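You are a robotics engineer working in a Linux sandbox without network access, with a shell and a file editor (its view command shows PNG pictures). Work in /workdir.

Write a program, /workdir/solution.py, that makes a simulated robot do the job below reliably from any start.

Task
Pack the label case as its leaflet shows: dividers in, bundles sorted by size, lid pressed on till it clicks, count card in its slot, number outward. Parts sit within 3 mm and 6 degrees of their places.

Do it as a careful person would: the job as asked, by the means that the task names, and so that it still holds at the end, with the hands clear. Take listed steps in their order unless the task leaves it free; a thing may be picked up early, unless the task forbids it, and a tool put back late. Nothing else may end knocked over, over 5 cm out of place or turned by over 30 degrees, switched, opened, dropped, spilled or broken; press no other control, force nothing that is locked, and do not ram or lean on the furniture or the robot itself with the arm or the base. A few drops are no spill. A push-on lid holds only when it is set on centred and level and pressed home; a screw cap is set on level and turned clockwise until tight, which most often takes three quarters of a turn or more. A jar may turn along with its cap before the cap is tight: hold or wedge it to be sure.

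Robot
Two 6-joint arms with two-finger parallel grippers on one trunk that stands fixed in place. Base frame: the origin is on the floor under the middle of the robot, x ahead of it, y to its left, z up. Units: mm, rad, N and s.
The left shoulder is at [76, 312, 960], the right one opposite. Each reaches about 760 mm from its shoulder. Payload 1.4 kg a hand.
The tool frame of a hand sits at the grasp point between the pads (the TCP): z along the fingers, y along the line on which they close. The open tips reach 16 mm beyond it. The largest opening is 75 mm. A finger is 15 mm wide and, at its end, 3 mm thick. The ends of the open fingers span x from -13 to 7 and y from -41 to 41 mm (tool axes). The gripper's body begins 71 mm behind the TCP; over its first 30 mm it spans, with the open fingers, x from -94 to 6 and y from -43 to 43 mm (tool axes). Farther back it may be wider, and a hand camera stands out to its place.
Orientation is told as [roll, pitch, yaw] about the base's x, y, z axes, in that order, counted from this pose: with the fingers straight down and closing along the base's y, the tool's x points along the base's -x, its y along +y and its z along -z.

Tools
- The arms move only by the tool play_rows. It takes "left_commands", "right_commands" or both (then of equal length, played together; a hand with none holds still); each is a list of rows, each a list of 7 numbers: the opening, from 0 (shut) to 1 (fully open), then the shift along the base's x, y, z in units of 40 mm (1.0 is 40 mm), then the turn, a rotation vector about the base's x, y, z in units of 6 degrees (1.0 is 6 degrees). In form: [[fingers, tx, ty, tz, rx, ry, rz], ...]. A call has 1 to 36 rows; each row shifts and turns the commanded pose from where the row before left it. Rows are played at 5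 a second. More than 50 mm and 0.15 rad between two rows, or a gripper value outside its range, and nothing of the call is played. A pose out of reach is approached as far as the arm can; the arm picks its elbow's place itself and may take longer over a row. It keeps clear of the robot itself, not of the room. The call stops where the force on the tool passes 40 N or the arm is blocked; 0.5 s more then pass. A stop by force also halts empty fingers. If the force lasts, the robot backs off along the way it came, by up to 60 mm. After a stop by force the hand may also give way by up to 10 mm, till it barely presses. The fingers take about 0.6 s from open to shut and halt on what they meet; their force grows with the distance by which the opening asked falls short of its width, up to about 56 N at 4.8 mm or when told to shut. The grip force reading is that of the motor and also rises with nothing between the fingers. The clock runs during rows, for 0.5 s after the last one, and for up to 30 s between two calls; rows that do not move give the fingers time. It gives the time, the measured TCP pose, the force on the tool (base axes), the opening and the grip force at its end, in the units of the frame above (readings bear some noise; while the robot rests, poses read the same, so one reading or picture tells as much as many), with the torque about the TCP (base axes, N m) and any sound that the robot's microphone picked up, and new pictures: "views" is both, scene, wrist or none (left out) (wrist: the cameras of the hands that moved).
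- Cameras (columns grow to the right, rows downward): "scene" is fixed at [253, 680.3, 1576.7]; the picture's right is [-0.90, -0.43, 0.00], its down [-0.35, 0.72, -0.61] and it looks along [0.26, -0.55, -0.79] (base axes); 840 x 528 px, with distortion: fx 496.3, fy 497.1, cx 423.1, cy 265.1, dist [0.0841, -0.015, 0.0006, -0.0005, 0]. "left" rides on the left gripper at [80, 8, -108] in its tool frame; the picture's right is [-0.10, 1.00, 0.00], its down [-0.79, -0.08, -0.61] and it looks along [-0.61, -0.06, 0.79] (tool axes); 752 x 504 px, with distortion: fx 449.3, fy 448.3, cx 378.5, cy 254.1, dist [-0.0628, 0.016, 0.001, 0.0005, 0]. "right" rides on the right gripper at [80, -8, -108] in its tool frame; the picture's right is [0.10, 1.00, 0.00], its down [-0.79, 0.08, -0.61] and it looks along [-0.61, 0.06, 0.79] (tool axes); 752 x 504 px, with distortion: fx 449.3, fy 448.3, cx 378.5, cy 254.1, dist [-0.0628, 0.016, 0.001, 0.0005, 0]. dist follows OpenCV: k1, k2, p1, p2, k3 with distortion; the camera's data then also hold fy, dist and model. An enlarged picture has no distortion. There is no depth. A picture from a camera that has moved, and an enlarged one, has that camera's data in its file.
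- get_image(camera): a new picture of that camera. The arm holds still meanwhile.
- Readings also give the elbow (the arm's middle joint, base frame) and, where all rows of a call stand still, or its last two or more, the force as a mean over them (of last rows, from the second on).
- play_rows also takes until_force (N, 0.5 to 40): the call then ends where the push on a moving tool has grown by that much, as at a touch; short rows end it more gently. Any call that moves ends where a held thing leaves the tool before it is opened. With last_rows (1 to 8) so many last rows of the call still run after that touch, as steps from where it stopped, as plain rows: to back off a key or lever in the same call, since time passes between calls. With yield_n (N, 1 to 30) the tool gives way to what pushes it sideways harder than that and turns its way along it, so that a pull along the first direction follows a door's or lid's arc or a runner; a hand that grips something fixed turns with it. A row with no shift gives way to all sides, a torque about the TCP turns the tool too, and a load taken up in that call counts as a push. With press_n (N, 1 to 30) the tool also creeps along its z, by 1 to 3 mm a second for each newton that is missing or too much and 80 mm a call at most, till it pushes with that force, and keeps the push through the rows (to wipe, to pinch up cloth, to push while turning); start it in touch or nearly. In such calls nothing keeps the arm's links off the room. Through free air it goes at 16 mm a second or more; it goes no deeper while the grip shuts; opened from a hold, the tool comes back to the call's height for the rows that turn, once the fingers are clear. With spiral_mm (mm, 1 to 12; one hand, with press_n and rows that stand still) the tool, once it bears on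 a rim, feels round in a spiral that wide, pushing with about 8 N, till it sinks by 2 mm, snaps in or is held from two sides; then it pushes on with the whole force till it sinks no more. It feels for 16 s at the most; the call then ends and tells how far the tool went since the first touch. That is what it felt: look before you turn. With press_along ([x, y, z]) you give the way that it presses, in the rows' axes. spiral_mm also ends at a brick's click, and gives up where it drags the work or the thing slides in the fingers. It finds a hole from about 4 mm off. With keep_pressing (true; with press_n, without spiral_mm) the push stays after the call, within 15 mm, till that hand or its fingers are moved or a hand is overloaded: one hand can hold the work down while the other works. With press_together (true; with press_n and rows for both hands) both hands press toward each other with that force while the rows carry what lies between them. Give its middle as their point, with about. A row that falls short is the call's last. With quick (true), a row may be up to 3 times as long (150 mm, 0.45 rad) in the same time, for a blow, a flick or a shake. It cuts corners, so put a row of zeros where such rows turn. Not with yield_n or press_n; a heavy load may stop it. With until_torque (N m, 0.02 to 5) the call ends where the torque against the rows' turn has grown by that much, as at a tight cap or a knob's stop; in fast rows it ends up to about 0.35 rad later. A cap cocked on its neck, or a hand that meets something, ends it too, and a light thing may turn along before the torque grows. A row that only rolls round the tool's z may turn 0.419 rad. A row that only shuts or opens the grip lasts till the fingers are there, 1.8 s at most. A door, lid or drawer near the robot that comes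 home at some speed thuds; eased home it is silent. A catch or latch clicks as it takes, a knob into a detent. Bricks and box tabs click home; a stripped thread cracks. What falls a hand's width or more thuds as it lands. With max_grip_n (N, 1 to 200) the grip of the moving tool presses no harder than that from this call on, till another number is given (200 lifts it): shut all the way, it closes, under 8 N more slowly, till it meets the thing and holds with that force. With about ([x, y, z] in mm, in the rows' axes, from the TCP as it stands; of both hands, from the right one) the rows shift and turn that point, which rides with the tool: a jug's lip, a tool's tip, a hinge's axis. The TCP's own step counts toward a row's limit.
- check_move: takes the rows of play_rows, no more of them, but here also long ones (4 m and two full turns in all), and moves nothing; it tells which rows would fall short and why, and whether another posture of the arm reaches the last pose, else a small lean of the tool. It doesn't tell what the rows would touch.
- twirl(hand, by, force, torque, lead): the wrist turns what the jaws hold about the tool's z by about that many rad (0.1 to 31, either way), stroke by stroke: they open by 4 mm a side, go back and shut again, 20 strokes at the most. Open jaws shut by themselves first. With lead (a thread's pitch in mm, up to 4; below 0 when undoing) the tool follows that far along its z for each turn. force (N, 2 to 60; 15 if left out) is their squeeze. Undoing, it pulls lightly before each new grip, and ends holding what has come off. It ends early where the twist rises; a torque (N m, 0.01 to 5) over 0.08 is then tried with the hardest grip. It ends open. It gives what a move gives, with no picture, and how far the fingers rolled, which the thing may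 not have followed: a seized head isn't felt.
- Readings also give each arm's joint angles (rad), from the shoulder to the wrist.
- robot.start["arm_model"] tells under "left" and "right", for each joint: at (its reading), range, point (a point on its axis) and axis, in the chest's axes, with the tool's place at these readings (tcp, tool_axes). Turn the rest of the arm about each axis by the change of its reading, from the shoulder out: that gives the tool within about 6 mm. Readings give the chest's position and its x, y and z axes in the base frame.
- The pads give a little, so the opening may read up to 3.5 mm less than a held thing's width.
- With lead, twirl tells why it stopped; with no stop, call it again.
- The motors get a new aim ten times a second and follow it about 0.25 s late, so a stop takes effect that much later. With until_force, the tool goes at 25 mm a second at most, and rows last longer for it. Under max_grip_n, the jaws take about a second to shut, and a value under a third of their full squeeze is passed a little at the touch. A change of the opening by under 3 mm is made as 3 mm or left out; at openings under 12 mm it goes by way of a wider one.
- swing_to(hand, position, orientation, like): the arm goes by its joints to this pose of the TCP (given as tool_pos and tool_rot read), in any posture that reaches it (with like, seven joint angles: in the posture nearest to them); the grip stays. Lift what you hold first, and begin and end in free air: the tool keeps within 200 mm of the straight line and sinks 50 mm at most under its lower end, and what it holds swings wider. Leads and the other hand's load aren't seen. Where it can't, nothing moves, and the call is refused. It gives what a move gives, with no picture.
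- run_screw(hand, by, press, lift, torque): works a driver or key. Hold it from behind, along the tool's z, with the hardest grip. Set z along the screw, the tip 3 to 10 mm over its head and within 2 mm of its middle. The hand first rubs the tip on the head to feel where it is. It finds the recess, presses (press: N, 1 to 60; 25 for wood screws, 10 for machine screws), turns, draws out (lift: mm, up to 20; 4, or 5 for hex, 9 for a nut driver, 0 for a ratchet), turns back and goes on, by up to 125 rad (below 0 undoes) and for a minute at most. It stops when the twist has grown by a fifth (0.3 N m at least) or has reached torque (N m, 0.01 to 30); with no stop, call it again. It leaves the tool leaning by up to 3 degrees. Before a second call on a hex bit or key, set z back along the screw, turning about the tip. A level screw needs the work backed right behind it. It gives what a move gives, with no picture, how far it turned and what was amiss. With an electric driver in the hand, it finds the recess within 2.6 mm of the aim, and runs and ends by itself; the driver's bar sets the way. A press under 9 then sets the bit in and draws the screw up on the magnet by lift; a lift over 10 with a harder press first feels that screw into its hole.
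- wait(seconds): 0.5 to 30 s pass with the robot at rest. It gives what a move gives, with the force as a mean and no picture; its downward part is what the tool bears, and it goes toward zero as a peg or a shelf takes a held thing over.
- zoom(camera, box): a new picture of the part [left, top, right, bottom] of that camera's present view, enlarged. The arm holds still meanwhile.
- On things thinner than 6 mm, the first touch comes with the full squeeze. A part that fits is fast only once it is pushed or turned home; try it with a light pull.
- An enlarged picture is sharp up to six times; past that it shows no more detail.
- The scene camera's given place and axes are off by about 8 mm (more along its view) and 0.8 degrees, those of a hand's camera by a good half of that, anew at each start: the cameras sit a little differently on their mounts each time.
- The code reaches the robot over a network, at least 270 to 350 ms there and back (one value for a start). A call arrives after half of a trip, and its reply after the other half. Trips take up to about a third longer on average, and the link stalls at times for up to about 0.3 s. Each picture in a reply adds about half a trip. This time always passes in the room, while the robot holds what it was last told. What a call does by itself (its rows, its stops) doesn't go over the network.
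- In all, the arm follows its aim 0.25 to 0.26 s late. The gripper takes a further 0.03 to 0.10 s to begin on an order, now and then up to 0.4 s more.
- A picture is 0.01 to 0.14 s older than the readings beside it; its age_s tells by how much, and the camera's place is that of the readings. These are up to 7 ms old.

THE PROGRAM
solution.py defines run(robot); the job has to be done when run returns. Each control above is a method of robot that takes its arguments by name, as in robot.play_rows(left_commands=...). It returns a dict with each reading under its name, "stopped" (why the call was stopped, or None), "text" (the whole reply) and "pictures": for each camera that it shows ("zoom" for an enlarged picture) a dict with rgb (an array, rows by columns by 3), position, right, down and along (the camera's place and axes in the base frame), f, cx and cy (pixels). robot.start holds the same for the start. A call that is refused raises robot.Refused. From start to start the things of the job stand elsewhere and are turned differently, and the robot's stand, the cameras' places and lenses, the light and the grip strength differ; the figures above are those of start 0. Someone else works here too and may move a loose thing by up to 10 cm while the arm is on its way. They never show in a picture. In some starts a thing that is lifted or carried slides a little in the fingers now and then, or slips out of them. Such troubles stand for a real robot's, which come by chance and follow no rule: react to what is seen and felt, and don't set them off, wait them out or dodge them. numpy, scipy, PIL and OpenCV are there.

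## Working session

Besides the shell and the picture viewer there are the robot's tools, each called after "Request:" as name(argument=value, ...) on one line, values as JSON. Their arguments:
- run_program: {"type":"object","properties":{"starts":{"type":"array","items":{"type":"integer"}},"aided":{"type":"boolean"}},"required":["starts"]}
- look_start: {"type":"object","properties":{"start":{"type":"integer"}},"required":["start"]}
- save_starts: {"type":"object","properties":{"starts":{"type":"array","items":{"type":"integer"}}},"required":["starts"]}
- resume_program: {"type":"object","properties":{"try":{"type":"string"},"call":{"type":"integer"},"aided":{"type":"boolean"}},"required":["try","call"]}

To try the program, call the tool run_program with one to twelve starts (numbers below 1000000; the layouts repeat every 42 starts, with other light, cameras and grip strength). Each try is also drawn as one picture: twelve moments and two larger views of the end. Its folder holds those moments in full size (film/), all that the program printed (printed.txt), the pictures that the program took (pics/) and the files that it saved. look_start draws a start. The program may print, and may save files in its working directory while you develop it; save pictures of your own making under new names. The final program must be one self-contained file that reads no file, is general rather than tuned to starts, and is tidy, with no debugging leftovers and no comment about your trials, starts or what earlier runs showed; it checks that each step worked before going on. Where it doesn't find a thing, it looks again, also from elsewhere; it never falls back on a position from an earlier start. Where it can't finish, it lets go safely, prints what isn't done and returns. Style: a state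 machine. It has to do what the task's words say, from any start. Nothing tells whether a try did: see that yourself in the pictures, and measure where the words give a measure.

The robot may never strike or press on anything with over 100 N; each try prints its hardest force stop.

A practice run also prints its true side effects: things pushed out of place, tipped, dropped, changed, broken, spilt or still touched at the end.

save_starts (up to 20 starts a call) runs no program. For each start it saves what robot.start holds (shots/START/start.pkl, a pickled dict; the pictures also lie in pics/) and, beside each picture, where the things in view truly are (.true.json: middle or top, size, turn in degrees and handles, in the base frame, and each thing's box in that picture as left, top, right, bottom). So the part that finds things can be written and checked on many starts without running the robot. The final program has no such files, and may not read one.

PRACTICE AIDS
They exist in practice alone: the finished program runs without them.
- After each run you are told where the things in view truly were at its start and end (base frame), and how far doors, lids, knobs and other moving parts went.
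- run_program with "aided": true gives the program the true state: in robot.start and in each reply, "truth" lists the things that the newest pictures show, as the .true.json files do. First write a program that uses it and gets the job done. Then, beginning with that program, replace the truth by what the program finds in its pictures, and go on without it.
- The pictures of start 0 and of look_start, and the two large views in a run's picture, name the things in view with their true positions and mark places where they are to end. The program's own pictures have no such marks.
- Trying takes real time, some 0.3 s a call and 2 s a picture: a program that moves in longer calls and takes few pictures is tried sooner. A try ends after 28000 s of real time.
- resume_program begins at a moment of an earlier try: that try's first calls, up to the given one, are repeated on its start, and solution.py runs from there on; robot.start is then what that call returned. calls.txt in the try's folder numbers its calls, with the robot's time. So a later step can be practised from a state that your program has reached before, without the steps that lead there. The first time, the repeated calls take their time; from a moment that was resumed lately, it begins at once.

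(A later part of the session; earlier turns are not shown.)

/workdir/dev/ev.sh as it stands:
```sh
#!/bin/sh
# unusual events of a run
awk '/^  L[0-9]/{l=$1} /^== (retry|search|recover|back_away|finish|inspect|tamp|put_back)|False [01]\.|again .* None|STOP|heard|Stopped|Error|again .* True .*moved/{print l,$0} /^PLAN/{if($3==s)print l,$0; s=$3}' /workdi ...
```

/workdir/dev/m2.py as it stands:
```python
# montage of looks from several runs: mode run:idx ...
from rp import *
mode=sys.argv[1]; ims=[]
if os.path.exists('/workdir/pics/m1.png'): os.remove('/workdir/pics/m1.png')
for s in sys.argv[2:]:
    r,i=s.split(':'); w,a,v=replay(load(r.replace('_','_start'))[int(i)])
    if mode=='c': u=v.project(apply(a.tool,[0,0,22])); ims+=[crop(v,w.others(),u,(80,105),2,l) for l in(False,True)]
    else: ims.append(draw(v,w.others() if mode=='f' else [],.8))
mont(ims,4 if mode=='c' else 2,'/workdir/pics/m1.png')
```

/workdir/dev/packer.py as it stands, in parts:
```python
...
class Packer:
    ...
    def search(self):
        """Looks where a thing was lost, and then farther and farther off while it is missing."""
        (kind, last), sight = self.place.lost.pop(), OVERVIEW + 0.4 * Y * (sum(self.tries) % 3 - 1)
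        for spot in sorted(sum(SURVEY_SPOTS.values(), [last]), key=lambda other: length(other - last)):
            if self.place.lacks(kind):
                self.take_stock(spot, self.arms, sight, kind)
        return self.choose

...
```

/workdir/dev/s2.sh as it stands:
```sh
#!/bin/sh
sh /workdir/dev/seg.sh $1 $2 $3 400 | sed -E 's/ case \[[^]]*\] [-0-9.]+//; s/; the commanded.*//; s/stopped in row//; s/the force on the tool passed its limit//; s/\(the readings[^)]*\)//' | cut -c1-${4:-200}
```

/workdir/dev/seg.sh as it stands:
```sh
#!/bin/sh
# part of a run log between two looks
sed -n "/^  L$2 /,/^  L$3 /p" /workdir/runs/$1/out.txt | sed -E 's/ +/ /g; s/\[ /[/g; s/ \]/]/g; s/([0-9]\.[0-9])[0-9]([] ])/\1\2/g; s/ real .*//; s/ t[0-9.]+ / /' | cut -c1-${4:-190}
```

```bash
cd /workdir/dev; python - <<'E'
import re,glob,numpy as np
for f in sorted(glob.glob('/workdir/runs/02[0-8]_*/out.txt')):
    for l in open(f):
        m=re.search(r'^  (L\d+) .*ERR \[(.*?)\]',l)
        if m and 12<np.linalg.norm(np.fromstring(m[2],sep=' '))<50: print(f[14:-8],m[1],m[2],re.findall(r'[bch]\d\.\d+/\d+',l)[:8])
E
cat ../runs/028_start264/pics/075_left.json | head -c 600; echo; sed -n 72,78p ../runs/028_start264/calls.txt; ls ../runs/028_start264/pics | grep -E '^0(7[0-9])'
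```

```text
021_start47 L31 10.2 -6.7 -3.2 ['b0.71/131', 'c0.94/602', 'h0.35/60', 'h0.38/58']
021_start47 L32  9.7 -6.5 -3.4 ['b0.71/136', 'c0.94/598', 'h0.22/60', 'h0.30/57']
021_start47 L33  9.7 -6.6 -3.3 ['b0.71/136', 'c0.95/600', 'h0.20/60', 'h0.30/63']
021_start47 L34 10.  -6.5 -3.1 ['b0.71/136', 'c0.95/594', 'h0.30/60', 'h0.29/62']
021_start47 L35  9.9 -6.6 -3.2 ['b0.72/134', 'c0.95/591', 'h0.27/60', 'h0.27/60']
021_start47 L36 10.4 -6.9 -3.2 ['b0.74/125', 'c0.88/623', 'h0.34/53', 'h0.33/57']
021_start47 L37  9.9 -6.6 -2.6 ['b0.68/157', 'c0.97/524', 'h0.58/59', 'h0.61/62']
021_start47 L39 10.2 -6.2 -3.2 ['b0.70/148', 'c0.96/578', 'h0.32/60', 'h0.35/48']
021_start47 L40  9.6 -6.5 -3.4 ['b0.74/123', 'c0.79/671', 'h0.45/33', 'h0.35/34']
021_start47 L59 13.6 -3.3  0.4 ['b0.74/261', 'c0.05/413', 'c0.02/625', 'c0.25/67', 'c0.05/526', 'h0.89/125', 'h0.86/127']
021_start47 L60 13.  -2.6 -0.5 ['b0.74/250', 'c0.06/286', 'c0.20/124', 'h0.82/125', 'h0.81/127']
021_start47 L61 13.2 -3.2 -0.3 ['b0.79/226', 'c0.08/252', 'c0.06/511', 'h0.90/113', 'h0.91/111']
021_start47 L72 11.8 -7.2 -0.2 ['b0.50/133', 'c0.05/420', 'c0.35/195', 'c0.34/258', 'c0.88/68', 'h0.80/110', 'h0.82/111']
021_start47 L74 12.2 -7.4 -0.2 ['b0.54/145', 'c0.06/421', 'c0.33/150', 'c0.24/156', 'c0.32/178', 'h0.68/112', 'h0.62/111']
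021_start47 L76 12.3 -6.6  1.2 ['b0.52/140', 'c0.06/456', 'c0.24/164', 'c0.27/146', 'c0.24/155', 'h0.64/110', 'h0.65/110']
021_start47 L78 11.9 -7.3  0.1 ['b0.55/148', 'c0.05/418', 'c0.33/162', 'c0.25/212', 'c0.29/116', 'h0.75/110', 'h0.75/110']
021_start47 L90 11.3 -6.5  0.5 ['b0.54/134', 'c0.06/410', 'c0.13/158', 'c0.27/173', 'c0.23/206', 'h0.80/114', 'h0.79/114']
021_start47 L92 11.4 -6.8  0.7 ['b0.54/140', 'c0.05/409', 'c0.30/212', 'c0.26/210', 'c0.28/164', 'h0.80/114', 'h0.80/114']
021_start47 L94 11.2 -7.4  0.1 ['b0.55/138', 'c0.05/413', 'c0.32/223', 'c0.29/184', 'c0.27/165', 'h0.65/114', 'h0.64/114']
021_start47 L96 11.2 -7.1  0.1 ['b0.53/139', 'c0.09/414', 'c0.25/199', 'c0.35/201', 'c0.32/176', 'h0.78/114', 'h0.78/114']
021_start47 L98 11.4 -6.7  0.6 ['b0.52/145', 'c0.08/399', 'c0.24/184', 'c0.28/216', 'c0.27/113', 'h0.65/114', 'h0.66/114']
021_start47 L119 13.3 -2.5 -0.4 ['b0.76/308', 'c0.05/359', 'c0.05/545', 'c0.06/477', 'c0.10/547', 'h0.81/126', 'h0.82/126']
021_start47 L120 12.9 -2.6 -0.1 ['b0.75/259', 'c0.10/288', 'c0.15/62', 'h0.73/126', 'h0.73/126']
021_start47 L121 13.3 -2.8 -0.2 ['b0.73/260', 'c0.10/326', 'c0.05/93', 'h0.82/114', 'h0.83/110']
021_start47 L141 12.  -2.4  0.5 ['b0.79/232', 'c0.10/269', 'h0.89/125', 'h0.92/109']
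021_start47 L146 12.8 -3.7  1.8 ['b0.36/123', 'c0.05/542', 'c0.80/91', 'h0.73/110', 'h0.76/110']
021_start47 L148 12.4 -3.8  0.9 ['b0.41/127', 'c0.05/518', 'c0.73/81', 'h0.72/110', 'h0.71/110']
021_start47 L150 12.5 -3.9  1.3 ['b0.31/126', 'c0.07/550', 'c0.59/83', 'h0.70/110', 'h0.75/111']
021_start47 L152 12.3 -2.5  1.1 ['b0.36/123', 'c0.05/544', 'c0.72/79', 'h0.73/110', 'h0.74/111']
021_start47 L154 12.7 -3.4  1.8 ['b0.35/127', 'c0.05/532', 'c0.62/103', 'h0.73/110', 'h0.75/110']
021_start47 L156 12.1 -2.8  1.5 ['b0.39/123', 'c0.04/531', 'c0.70/92', 'h0.72/110', 'h0.73/110']
021_start47 L158 12.  -3.4  1.6 ['b0.39/128', 'c0.05/541', 'c0.70/101', 'h0.73/110', 'h0.75/111']
021_start47 L199 12.5 -2.4  0.1 ['b0.74/308', 'c0.04/361', 'h0.86/125', 'h0.86/125']
021_start47 L200 13.2 -2.4 -0.6 ['b0.75/264', 'c0.10/284', 'c0.21/112', 'h0.72/125', 'h0.77/125']
021_start47 L201 13.4 -2.7 -0.2 ['b0.73/264', 'c0.08/334', 'c0.16/126', 'h0.82/113', 'h0.82/109']
021_start47 L218  -5.6  -5.  -17.8 ['b0.04/270', 'c0.05/536', 'h0.94/129', 'h0.94/129']
021_start47 L219 13.6 -2.  -0.6 ['b0.81/306', 'c0.03/398', 'c0.05/418', 'c0.08/528', 'c0.08/518', 'h0.90/129', 'h0.88/129']
021_start47 L220 13.6 -1.5 -0.6 ['b0.83/265', 'c0.06/360', 'c0.29/178', 'h0.81/129', 'h0.81/129']
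021_start47 L221 13.1 -2.2 -0.8 ['b0.81/267', 'c0.04/345', 'c0.49/134', 'h0.81/129', 'h0.81/129']
021_start47 L222 13.3 -2.1 -0.2 ['b0.81/226', 'c0.05/299', 'h0.80/129', 'h0.88/129']
021_start47 L280 12.8 -2.1 -0.  ['b0.77/329', 'c0.05/372', 'h0.91/127', 'h0.91/127']
021_start47 L281 13.5 -2.3 -0.6 ['b0.75/271', 'c0.11/275', 'c0.05/515', 'h0.76/127', 'h0.75/128']
021_start47 L282 13.1 -2.9 -0.6 ['b0.76/266', 'c0.10/323', 'c0.06/492', 'h0.86/111', 'h0.86/111']
021_start47 L300 13.8 -1.9 -1.1 ['b0.82/315', 'c0.03/371', 'c0.11/673', 'h0.92/127', 'h0.91/127']
021_start47 L301 13.5 -1.7 -0.6 ['b0.74/272', 'c0.05/298', 'c0.07/574', 'h0.81/127', 'h0.81/127']
021_start47 L302 13.1 -1.7 -0.6 ['b0.81/236', 'c0.05/262', 'h0.88/112', 'h0.88/115']
021_start54 L54 14.5 -6.3 -0.6 ['b0.52/360', 'c0.98/404', 'h0.58/135', 'h0.89/139']
021_start54 L55   7.1  -4.3 -12.  ['b0.03/462', 'c0.23/491', 'c0.73/482', 'c0.08/393', 'c0.13/625', 'h0.86/139', 'h0.86/139']
021_start54 L56 14.9 -6.   0.2 ['b0.57/462', 'c0.23/465', 'c0.70/576', 'c0.09/421', 'c0.07/441', 'h0.80/139', 'h0.82/139']
021_start54 L57 15.  -5.4 -0.2 ['b0.57/459', 'c0.88/541', 'h0.84/139', 'h0.86/139']
021_start54 L58 15.  -5.3 -0.4 ['b0.57/453', 'c0.89/522', 'h0.86/139', 'h0.84/139']
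021_start54 L59 15.1 -5.5 -0.7 ['b0.55/455', 'c0.90/533', 'h0.82/139', 'h0.83/139']
021_start54 L60 15.2 -5.3 -0.9 ['b0.59/461', 'c0.89/522', 'h0.82/139', 'h0.85/139']
021_start54 L61 15.5 -5.6 -0.7 ['b0.58/457', 'c0.91/513', 'h0.88/139', 'h0.88/139']
021_start54 L62 14.7 -5.3 -0.4 ['b0.57/455', 'c0.90/525', 'h0.85/139', 'h0.86/139']
021_start54 L63 15.4 -5.9 -0.1 ['b0.59/450', 'c0.89/528', 'h0.78/139', 'h0.78/139']
021_start54 L64 12.5 -2.  -0.7 ['b0.80/271', 'c0.85/271', 'h0.75/138', 'h0.93/137']
021_start54 L72 14.8 -6.7 -0.5 ['b0.52/348', 'c0.96/360', 'h0.72/131', 'h0.82/133']
021_start54 L73 14.7 -6.  -0.4 ['b0.52/359', 'c0.96/378', 'h0.82/133', 'h0.83/133']
021_start54 L74 15.2 -6.  -0.6 ['b0.56/381', 'c0.95/399', 'h0.85/133', 'h0.85/133']
021_start54 L75 14.4 -6.3 -0.4 ['b0.64/354', 'c0.95/426', 'h0.86/133', 'h0.85/133']
021_start54 L76 14.3 -6.1 -0.7 ['b0.67/319', 'c0.95/493', 'h0.78/113', 'h0.77/113']
021_start54 L80 15.2 -6.4  0.2 ['b0.53/364', 'c0.93/270', 'h0.80/125', 'h0.86/121']
021_start54 L81 15.4 -6.6 -0.5 ['b0.64/386', 'c0.88/309', 'h0.79/119', 'h0.82/119']
021_start54 L82 14.6 -6.2  0.3 ['b0.61/371', 'c0.89/302', 'h0.78/122', 'h0.85/123']
021_start54 L83 14.5 -6.   0.2 ['b0.65/412', 'c0.89/301', 'h0.77/120', 'h0.79/117']
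021_start54 L84 14.7 -5.9 -0.  ['b0.65/426', 'c0.95/283', 'h0.76/119', 'h0.78/116']
021_start54 L85 14.6 -6.1 -0.7 ['b0.74/350', 'c0.81/334', 'h0.80/118', 'h0.78/117']
021_start54 L86 14.5 -5.8  0.1 ['b0.73/334', 'c0.88/346', 'h0.75/119', 'h0.78/116']
021_start54 L87 14.4 -5.9  0.  ['b0.74/334', 'c0.90/335', 'h0.76/119', 'h0.79/116']
021_start54 L88 14.4 -5.9 -0.  ['b0.74/337', 'c0.90/335', 'h0.76/119', 'h0.78/116']
021_start54 L89 14.3 -6.3  0.1 ['b0.73/339', 'c0.93/317', 'h0.77/121', 'h0.75/117']
021_start54 L90 15.3 -5.8 -0.6 ['b0.73/341', 'c0.92/370', 'h0.87/99', 'h0.86/99']
021_start54 L93 13.9 -7.4 -0.4 ['b0.57/243', 'c0.96/422', 'h0.77/131', 'h0.87/133']
021_start54 L94 14.  -6.6 -0.5 ['b0.57/230', 'c0.94/452', 'h0.92/133', 'h0.92/134']
021_start54 L95 13.1 -6.7 -1.  ['b0.57/223', 'c0.95/452', 'h0.91/133', 'h0.91/133']
021_start54 L96 13.8 -6.5 -0.7 ['b0.58/212', 'c0.95/463', 'h0.84/133', 'h0.86/133']
021_start54 L97 13.9 -7.  -0.6 ['b0.59/213', 'c0.94/482', 'h0.74/133', 'h0.76/133']
021_start54 L98 13.3 -6.1 -0.6 ['b0.59/215', 'c0.93/491', 'h0.83/133', 'h0.83/133']
021_start54 L99 13.8 -6.5 -0.6 ['b0.56/216', 'c0.94/469', 'h0.80/133', 'h0.80/133']
021_start54 L100 13.4 -6.2 -0.3 ['b0.60/220', 'c0.93/475', 'h0.70/133', 'h0.79/133']
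021_start54 L101 13.4 -7.  -0.7 ['b0.58/211', 'c0.94/508', 'h0.76/117', 'h0.86/115']
021_start54 L109 11.4 -7.5 -0.3 ['b0.70/125', 'c0.86/358', 'h0.65/126', 'h0.80/126']
021_start54 L110 11.8 -7.8 -0.5 ['b0.75/135', 'c0.96/432', 'h0.76/123', 'h0.73/123']
021_start54 L111 11.5 -7.5 -0.3 ['b0.71/125', 'c0.96/405', 'h0.78/120', 'h0.77/120']
021_start54 L112 11.3 -7.5 -0.  ['b0.76/123', 'c0.95/423', 'h0.81/120', 'h0.79/125']
021_start54 L113 11.9 -7.3  0.  ['b0.88/94', 'c0.97/462', 'h0.79/117', 'h0.79/117']
021_start54 L114 12.1 -6.9 -0.4 ['b0.88/88', 'c0.94/511', 'h0.71/116', 'h0.70/116']
021_start54 L115 12.1 -7.  -0.2 ['b0.88/89', 'c0.96/488', 'h0.76/119', 'h0.76/119']
021_start54 L116 12.3 -6.9 -0.5 ['b0.88/91', 'c0.94/504', 'h0.71/118', 'h0.69/118']
021_start54 L117 12.6 -7.2 -0.3 ['b0.86/95', 'c0.95/490', 'h0.73/119', 'h0.71/119']
021_start54 L118 12.5 -6.7 -0.1 ['b0.87/85', 'c0.92/557', 'h0.74/97', 'h0.78/97']
021_start54 L130 11.4 -7.7 -0.4 ['b0.96/74', 'c0.97/418', 'h0.76/129', 'h0.83/126']
021_start54 L131 10.9 -7.1 -0.3 ['b0.96/76', 'c0.97/477', 'h0.84/120', 'h0.84/120']
021_start54 L132 10.8 -7.  -0.3 ['b0.96/75', 'c0.98/454', 'h0.80/129', 'h0.80/129']
021_start54 L133 10.4 -6.7  0.1 ['b0.97/71', 'c0.97/491', 'h0.83/129', 'h0.83/129']
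021_start54 L134 11.3 -6.5 -0.6 ['b0.97/69', 'c0.95/532', 'h0.78/122', 'h0.78/122']
021_start54 L135 11.3 -6.5 -0.5 ['b0.97/69', 'c0.95/514', 'h0.78/129', 'h0.77/129']
021_start54 L136 11.4 -6.1  0.1 ['b0.97/69', 'c0.95/503', 'h0.77/118', 'h0.81/118']
021_start54 L137 11.9 -5.8 -0.7 ['b0.97/64', 'c0.94/549', 'h0.86/106', 'h0.88/103']
021_start54 L204 11.  -7.1 -1.  ['b0.95/86', 'c0.75/190', 'h0.33/209', 'h0.51/214']
021_start54 L205 11.2 -6.4 -1.8 ['b0.96/82', 'c0.76/224', 'h0.47/214', 'h0.46/213']
021_start54 L206 11.  -7.1 -0.8 ['b0.97/80', 'c0.80/207', 'h0.27/215', 'h0.43/219']
021_start54 L207 10.9 -7.1 -0.6 ['b0.98/83', 'c0.80/257', 'h0.34/216', 'h0.40/209']
021_start54 L208 10.3 -6.7 -1.2 ['b0.95/78', 'c0.81/336', 'h0.48/227', 'h0.52/207']
021_start54 L209 11.1 -6.9 -1.2 ['b0.92/77', 'c0.82/354', 'h0.36/142', 'h0.43/172']
021_start54 L212  9.9 -7.   0.7 ['b0.97/72', 'c0.84/335', 'h0.40/249', 'h0.37/245']
023_start131 L437 -12.6  -0.8   3.5 ['b0.00/0', 'c0.93/59', 'h0.47/110', 'h0.53/102']
023_start131 L438 -13.   -1.7   3.6 ['b0.00/0', 'c0.91/34', 'h0.45/163', 'h0.38/105']
023_start131 L439 -13.4  -0.8   3.9 ['b0.00/0', 'c0.96/25', 'b0.00/0', 'c0.92/26', 'h0.51/164', 'h0.44/108']
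023_start131 L540 20.2 -9.6 29.  ['b0.00/41', 'c0.00/0', 'b0.33/39', 'c0.00/0', 'h0.15/78', 'h0.21/73']
023_start131 L569 -15.   -0.6   9.4 ['b0.68/244', 'c0.82/615', 'h0.54/239', 'h0.51/241']
023_start138 L166 -12.9  -0.2  10.1 ['b1.00/69', 'c0.42/143', 'c0.18/222', 'c0.10/595', 'c0.08/575', 'h0.15/169', 'h0.61/257']
023_start138 L194 13.4 -1.7  0.1 ['b0.99/72', 'c0.68/168', 'h0.36/289', 'h0.59/276']
023_start138 L195 13.6 -1.1 -1.6 ['b1.00/73', 'c0.62/187', 'h0.44/211', 'h0.43/214']
023_start138 L196 13.8 -0.8 -1.4 ['b1.00/72', 'c0.61/194', 'h0.43/209', 'h0.43/213']
023_start138 L197 17.2 -0.2 -2.9 ['b1.00/74', 'c0.67/84', 'h0.52/225', 'h0.64/306']
023_start151 L144 -10.4  -1.5   7.8 ['b0.87/95', 'c0.84/331', 'h0.31/131', 'h0.51/127']
023_start151 L147 -11.    2.    9.5 ['b0.95/264', 'c0.82/823', 'h0.59/220', 'h0.62/218']
023_start151 L184 -14.2  -0.7  14.4 ['b0.60/377', 'c0.72/901', 'h0.60/227', 'h0.61/228']
023_start151 L186 -9.5 -0.5  8.3 ['b0.57/376', 'c0.76/890', 'h0.58/231', 'h0.65/187']
023_start151 L192 -14.4  -0.5  -3.9 ['b0.04/24', 'c0.85/228', 'h0.17/159', 'h0.55/85']
023_start151 L193 -11.2  -3.3   7.3 ['b0.04/24', 'c0.16/195', 'b1.00/24', 'c0.32/133', 'c0.05/214', 'h0.30/114', 'h0.31/113']
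023_start151 L194 -13.3  -5.1   8.5 ['b0.04/28', 'c0.19/201', 'b0.93/27', 'c0.22/209', 'c0.40/381', 'c0.23/307', 'c0.36/412', 'h0.21/198']
023_start47 L140 -10.5  -2.9   7.7 ['b0.36/327', 'c0.13/850', 'b0.37/326', 'c0.12/845', 'c0.06/432', 'c0.17/255', 'c0.06/429', 'h0.47/190']
023_start47 L154  4.5 -6.2 14.4 ['b0.09/117', 'c0.08/627', 'b0.12/80', 'c0.11/626', 'c0.36/154', 'c0.03/369', 'h0.32/185', 'h0.36/161']
023_start63 L59 -16.3  -4.7  -9.8 ['b0.00/53', 'c0.11/628', 'b1.00/49', 'c0.91/738', 'h0.14/136', 'h0.24/136']
023_start63 L60 -15.7  -1.4 -10.2 ['b1.00/52', 'c0.96/601', 'h0.16/135', 'h0.20/135']
023_start63 L61 -15.1  -0.9 -10.3 ['b1.00/51', 'c0.98/582', 'h0.17/135', 'h0.18/135']
023_start63 L62 -15.6  -0.5 -10.7 ['b1.00/51', 'c0.98/581', 'h0.19/132', 'h0.18/135']
023_start63 L63 -15.5  -0.8 -10.1 ['b1.00/50', 'c0.97/574', 'h0.15/135', 'h0.20/134']
023_start63 L64 -15.5  -1.3 -10.7 ['b1.00/49', 'c0.96/595', 'h0.17/132', 'h0.18/132']
023_start63 L65 -15.3  -1.  -10.5 ['b1.00/48', 'c0.96/587', 'h0.17/126', 'h0.17/126']
023_start63 L66 -15.7  -0.4 -10.7 ['b1.00/46', 'c0.93/653', 'h0.19/108', 'h0.20/110']
028_start264 L16 26.9 -9.3 27.5 ['b0.12/193', 'c0.27/370', 'b0.34/175', 'c0.27/358', 'c0.78/599', 'c0.78/599', 'c0.78/599', 'h0.55/75']
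028_start264 L234   8.5 -10.4  18.  ['b0.52/86', 'c0.00/80', 'h0.97/35', 'h0.97/37']

72 197.5 s play_rows
73 198.9 s play_rows
74 203.7 s play_rows
75 204.1 s get_image
76 211.7 s play_rows
77 212.1 s get_image
78 214.1 s play_rowscat: ../runs/028_start264/pics/075_left.json: No such file or directory
```

```bash
cd /workdir/dev; for r in 028_start252 028_start282 028_start250 028_start254 028_start255 028_start249; do echo $r; sh ev.sh $r 120 | grep -E 'step (6|10|8|1) |put_back|STOP|back_away'; done
```

```text
028_start252
L70 == put_back #234 
L74 PLAN step 6 xxl at [1 -249 12] right w 27 gap 7 pack cost 5 grip [0 -39 180] skew 0
L96 PLAN step 8 xxxl at [-189 -246 19] right w 27 gap 7 pack cost 2 grip [0 -27 180] skew 0
L97 PLAN step 8 xxxl at [-189 -244 12] right w 27 gap 7 pack cost 1 grip [0 -27 180] skew 0
028_start282
L82 == put_back #280 
L86 PLAN step 6 xxl at [-4 -242 12] right w 27 gap 7 pack cost 3 grip [0 -42 0] skew 0
028_start250
L15 == back_away #52 
L16 PLAN step 1 divider at [22 245 13] left w 2 gap 3 pack cost 6 grip [0 -27 0] skew 16
L67 == put_back #212 
L68 #215 t385 r n16 g0 d [-1 -1 -75] w 27 30  {'until_force': 12} STOP  2 (right hand): the force on the tool passed its
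L70 PLAN step 6 xxl at [-26 -263 12] right w 27 gap 7 pack cost 4 grip [0 -54 0] skew 0
L112 == put_back #346 
L116 PLAN step 10 xxxl at [-156 222 12] left w 27 gap 7 relay cost 6 grip [0 0 180] skew 0
L122 PLAN step 10 xxxl at [-209 -130 12] right w 27 gap 7 pack cost 2 grip [0 -36 180] skew 0
028_start254
L99 #342 t613 r n4 g35 d [-0 -0 -22] w 35 0  {'until_force': 15} STOP  4 (right hand): the force on the tool changed by 
L99 == back_away #342 
L100 PLAN step 6 xxl at [-192 -162 12] right w 44 gap 7 relay cost 6 grip [0 -10 -90] skew 0
L105 PLAN step 6 xxl at [-196 -259 12] right w 27 gap 7 pack cost 2 grip [0 -30 0] skew 0
028_start255
L60 PLAN step 6 xxl at [-196 -225 12] left w 27 gap 7 pack cost 3 grip [0 -42 180] skew 0
L62 PLAN step 6 xxl at [-226 -288 12] left w 27 gap 7 pack cost 3 grip [0 -45 180] skew 0
028_start249
L64 PLAN step 6 xxl at [-208 -182 12] left w 27 gap 7 pack cost 3 grip [0 -39 180] skew 0
```

```bash
cd /workdir/dev; sh s2.sh 028_start252 69 71 170 | grep -v '== choose'; sh s2.sh 028_start250 61 69 170| grep -v '== choose'; sh s2.sh 028_start254 98 99 170 | grep -v '== choose'
```

```text
 L69 #228 tool [-41.5 -214.8 66.3] lag 3.1 b1.00/83 c0.00/0
 again xxl True 0.90/155 at [-35.6 -222.6 11.9] [0. 0. 103.] moved [0.1 0.3 -0.0] [-0.3 0.1 -0.3] ERR [-0.1 0.4 -0.]
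== grasp #228
 #229 r n2 g42 d [0.7 -0.9 -8.8] w 42.0 0.1 F [4.9, 3.2, -1.4] 
 #230 r n4 g42 d [2.5 0.5 -22.2] w 42.0 0.1 F [-6.5, -2.5, 0.3] {'until_force': 15} 
 #231 r n2 g0 d [0. 0. 0.] w 27.1 32.6 F [1.7, 0.9, 2.0] {'max_grip_n': 35} 
 #232 r n4 g0 d [-1.3 -1.6 18.4] w 27.1 32.2 F [3.3, 2.1, -1.5] 
== carry #232
 #233 r n14 g0 d [-21.6 272.1 26.0] w 27.1 32.2 F [4.0, 3.3, 0.4] 
 L70 #234 tool [-58.5 47.3 67.7] lag -1.1 b0.86/101 c0.95/458 h0.44/119 h0.49/118 h0.30/127 h0.40/65 h0.32/109 h0.37/114 h0.42/86 h0.36/125 h0.24/137 h0.31/75 h0.47/118 h
== put_back #234
== carry #234
 #235 r n14 g0 d [56.2 -308.3 -5.1] w 27.0 31.8 F [1.0, 0.4, 0.8] 
 L71 #236 tool [-6.4 -249.6 66.0] lag -0.1 b0.94/81 c0.97/34 h0.45/121 h0.53/121 h0.52/122 h0.51/119 h0.46/104 h0.41/128 h0.35/57 h0.52/121 h0.28/146 h0.35/75 h0.53/121 h
 L61 #192 tool [-6.1 28.7 48.4] lag 2.1 b0.97/30 c0.96/539 h0.87/118 h0.87/116 off [1.0 -0.0 10.6] [0.0 -0.3 -0.1] slide [-0.5 0.0 1.0] 0.6 ERR [1.4 0.8 -0.3]
== release #192
 #193 l n2 g33 d [0. 0. 0.] w 32.8 0.1 F [1.6, -0.9, -0.2] 
 #194 l n3 g33 d [0.8 -0.3 15.8] w 32.8 0.1 F [-1.7, 1.0, -0.6] 
 #195 l n2 g33 d [0.9 -0.3 33.9] w 32.8 0.0 F [-2.6, 0.8, -0.4] 
== verify #195
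 L62 #196 tool [-4.4 27.9 96.4] lag 0.9 b1.00/65 c0.97/221
 again xxl True 1.00/90 at [0.1 28.8 16.] [0. -0. -0.] moved [0.4 -0.0 0.] [0.1 -0.1 -0.3] ERR [-0.3 0.9 0.]
PLAN step 6 xxl at [-26. -262. 12.] right w 27.8 gap 7.0 pack cost 5.0 grip [0. -54. 0.] skew 0 target [0. -0. 16.] [0. 0. -0.]
== approach #196
 #197 l n22 g75 d [-319.4 460.5 103.9] w 74.9 0.0 F [-1.1, 0.1, -0.2] 
 #198 r n19 g42 d [301.5 313.2 -151.7] w 42.1 0.1 F [-1.3, -0.1, 1.2] 
 L63 #199 tool [-33.9 -261.0 61.8] lag 0.0 b1.00/57 c0.88/111
 again xxl True 0.91/141 at [-25.2 -262.1 11.8] [-0. 0. 2.] moved [0.9 -0.2 -0.1] [-0.1 0. 0.1] ERR [1.4 -0.2 -0.2]
== grasp #199
 #200 r n2 g42 d [0.6 -0.2 -9.0] w 42.1 0.0 F [-1.9, -0.1, 1.1] 
 #201 r n4 g42 d [0.0 -0.2 -22.2] w 42.1 0.1 F [-1.9, 0.4, 0.5] {'until_force': 15} 
 #202 r n2 g0 d [0. 0. 0.] w 27.0 30.7 F [0.6, -0.9, -0.4] {'max_grip_n': 35} 
 #203 r n4 g0 d [0.8 -0.3 18.8] w 27.0 31.0 F [3.3, 0.2, -2.1] 
== carry #203
 #204 r n13 g0 d [22.7 262.4 20.1] w 27.0 30.9 F [5.4, 4.2, -1.9] 
 L64 #205 tool [-13.6 -4.7 66.6] lag -0.2 b0.00/0 c0.96/367 h0.86/106 h0.88/105 off [-3.7 -3.4 30.6] [-0.1 0.3 0.4] slide [1.1 -0.0 0.0] 0.1 ERR [-1.2 -1.7 -0.3]
== insert #205
 #206 r n1 g0 d [2.7 0.3 -0.9] w 27.0 30.9 F [0.3, 1.3, 0.6] 
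 L65 #207 tool [-9.5 -3.8 66.9] lag 0.7 b0.00/0 c0.92/361 h0.88/107 h0.87/106 off [0.1 -2.9 31.0] [-0.0 -0.0 -0.1] slide [1.1 -0.0 -0.0] 0.1 ERR [0. -0.9 0.1]
 #208 r n3 g0 d [-0.0 0.1 -9.4] w 27.0 31.2 F [-0.4, -0.4, 0.3] 
 L66 #209 tool [-9.1 -3.3 57.1] lag 0.1 b0.00/0 c0.74/329 h0.82/103 h0.81/103 off [-0.0 -2.6 21.2] [-0.1 0.1 0.1] slide [1.2 0.0 -0.0] 0.1 ERR [-0.7 -0.4 0.3]
 #210 r n2 g0 d [-0.3 2.1 -4.2] w 27.0 31.2 F [3.5, 4.8, -1.4] 
 L67 #211 tool [-8.7 -0.4 52.8] lag -0.0 b0.00/0 c0.95/81 h0.68/103 h0.60/94 h0.62/94 h0.71/63 h0.53/108 h0.50/108 h0.47/120 h0.63/95 h0.43/88 h0.70/63 h0.68/66 h0.53/99 
== retry #211
 #212 r n3 g0 d [0.7 -0.1 14.9] w 27.0 31.1 F [1.3, -0.7, -2.1] 
== carry #212
== put_back #212
== carry #212
 #213 r n19 g0 d [-40.0 -264.8 -5.5] w 27.0 30.3 F [-11.8, 0.0, 22.1] 
 L68 #214 tool [-45.7 -264.1 67.7] lag 2.4 b1.00/34 c0.64/14 h0.42/125 h0.93/84 off [-3.2 -1.5 35.1] [0.0 -6.4 -0.2] slide [5.6 0.0 3.6] 15.3 ERR [4.1 -0.7 -5.]
== set_down #214
== retry #214
 #215 r n16 g0 d [-1.5 -1.1 -75.7] w 27.0 30.7 F [-2.3, 0.0, 6.7] {'until_force': 12} STOP  2 (right hand):  at 54 N 
== release #215
 #216 r n2 g33 d [0. 0. 0.] w 32.8 0.1 F [-1.1, -0.4, 0.6] EXTRA {'stops so far': '1, the hardest at 54 N'}
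 #217 r n3 g33 d [0.3 0.9 15.9] w 32.8 0.1 F [0.6, -0.6, -2.9] EXTRA {'stops so far': '1, the hardest at 54 N'}
 #218 r n2 g33 d [0.2 -0.0 33.4] w 32.8 0.1 F [0.9, 0.0, -2.6] EXTRA {'stops so far': '1, the hardest at 54 N'}
== verify #218
 L69 #219 tool [-45.1 -262.1 115.1] lag -0.5 b0.00/0 c0.00/0 b0.00/0 c0.00/0
 L98 #338 tool [-52.7 92.3 91.3] lag -1.2 b0.59/271 c0.94/428
 again xxl True 0.94/103 at [-48.2 90.2 15.9] [0. -0. 1.] moved [-0.3 -0.1 -0.0] [0. -0.2 0.] ERR [-0.7 0.3 -0.]
PLAN step 6 xxl at [-192. -163. 12.] right w 27.8 gap 3.5 pack cost 4.1 grip [0. -33. 0.] skew 0 target [-0. -0. 16.] [0. 0. -0.]
== approach #338
 #339 r n23 g35 d [-138.8 -267.2 -39.8] w 35.7 0.0 F [-0.7, 0.6, 1.4] 
 L99 #340 tool [-189.3 -168.4 65.6] lag 1.0 b0.80/175 c0.83/609
```

```bash
cd /workdir/dev; grep -h 'PLAN step 6' ../runs/028_start252/out.txt ../runs/028_start282/out.txt | cut -c1-130; python m2.py c 028_252:70 028_282:82 028_250:67 028_254:99
```

```text
PLAN step 6 xxl at [ -36. -223.   12.] right w 27.8 gap 7.0 pack cost 4.44 grip [  0. -39. 180.] skew 6 target [-0. -0. 16.] [  0.
PLAN step 6 xxl at [   1. -249.   12.] right w 27.8 gap 7.0 pack cost 5.58 grip [  0. -39. 180.] skew 0 target [ 0. -0. 16.] [  0.
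PLAN step 6 xxl at [  -2. -264.   12.] right w 27.8 gap 7.0 pack cost 3.52 grip [  0. -27.   0.] skew 6 target [ 0. -0. 16.] [ 0. 
PLAN step 6 xxl at [  -4. -242.   12.] right w 27.8 gap 7.0 pack cost 3.70 grip [  0. -42.   0.] skew 0 target [ 0. -0. 16.] [ 0. 
```

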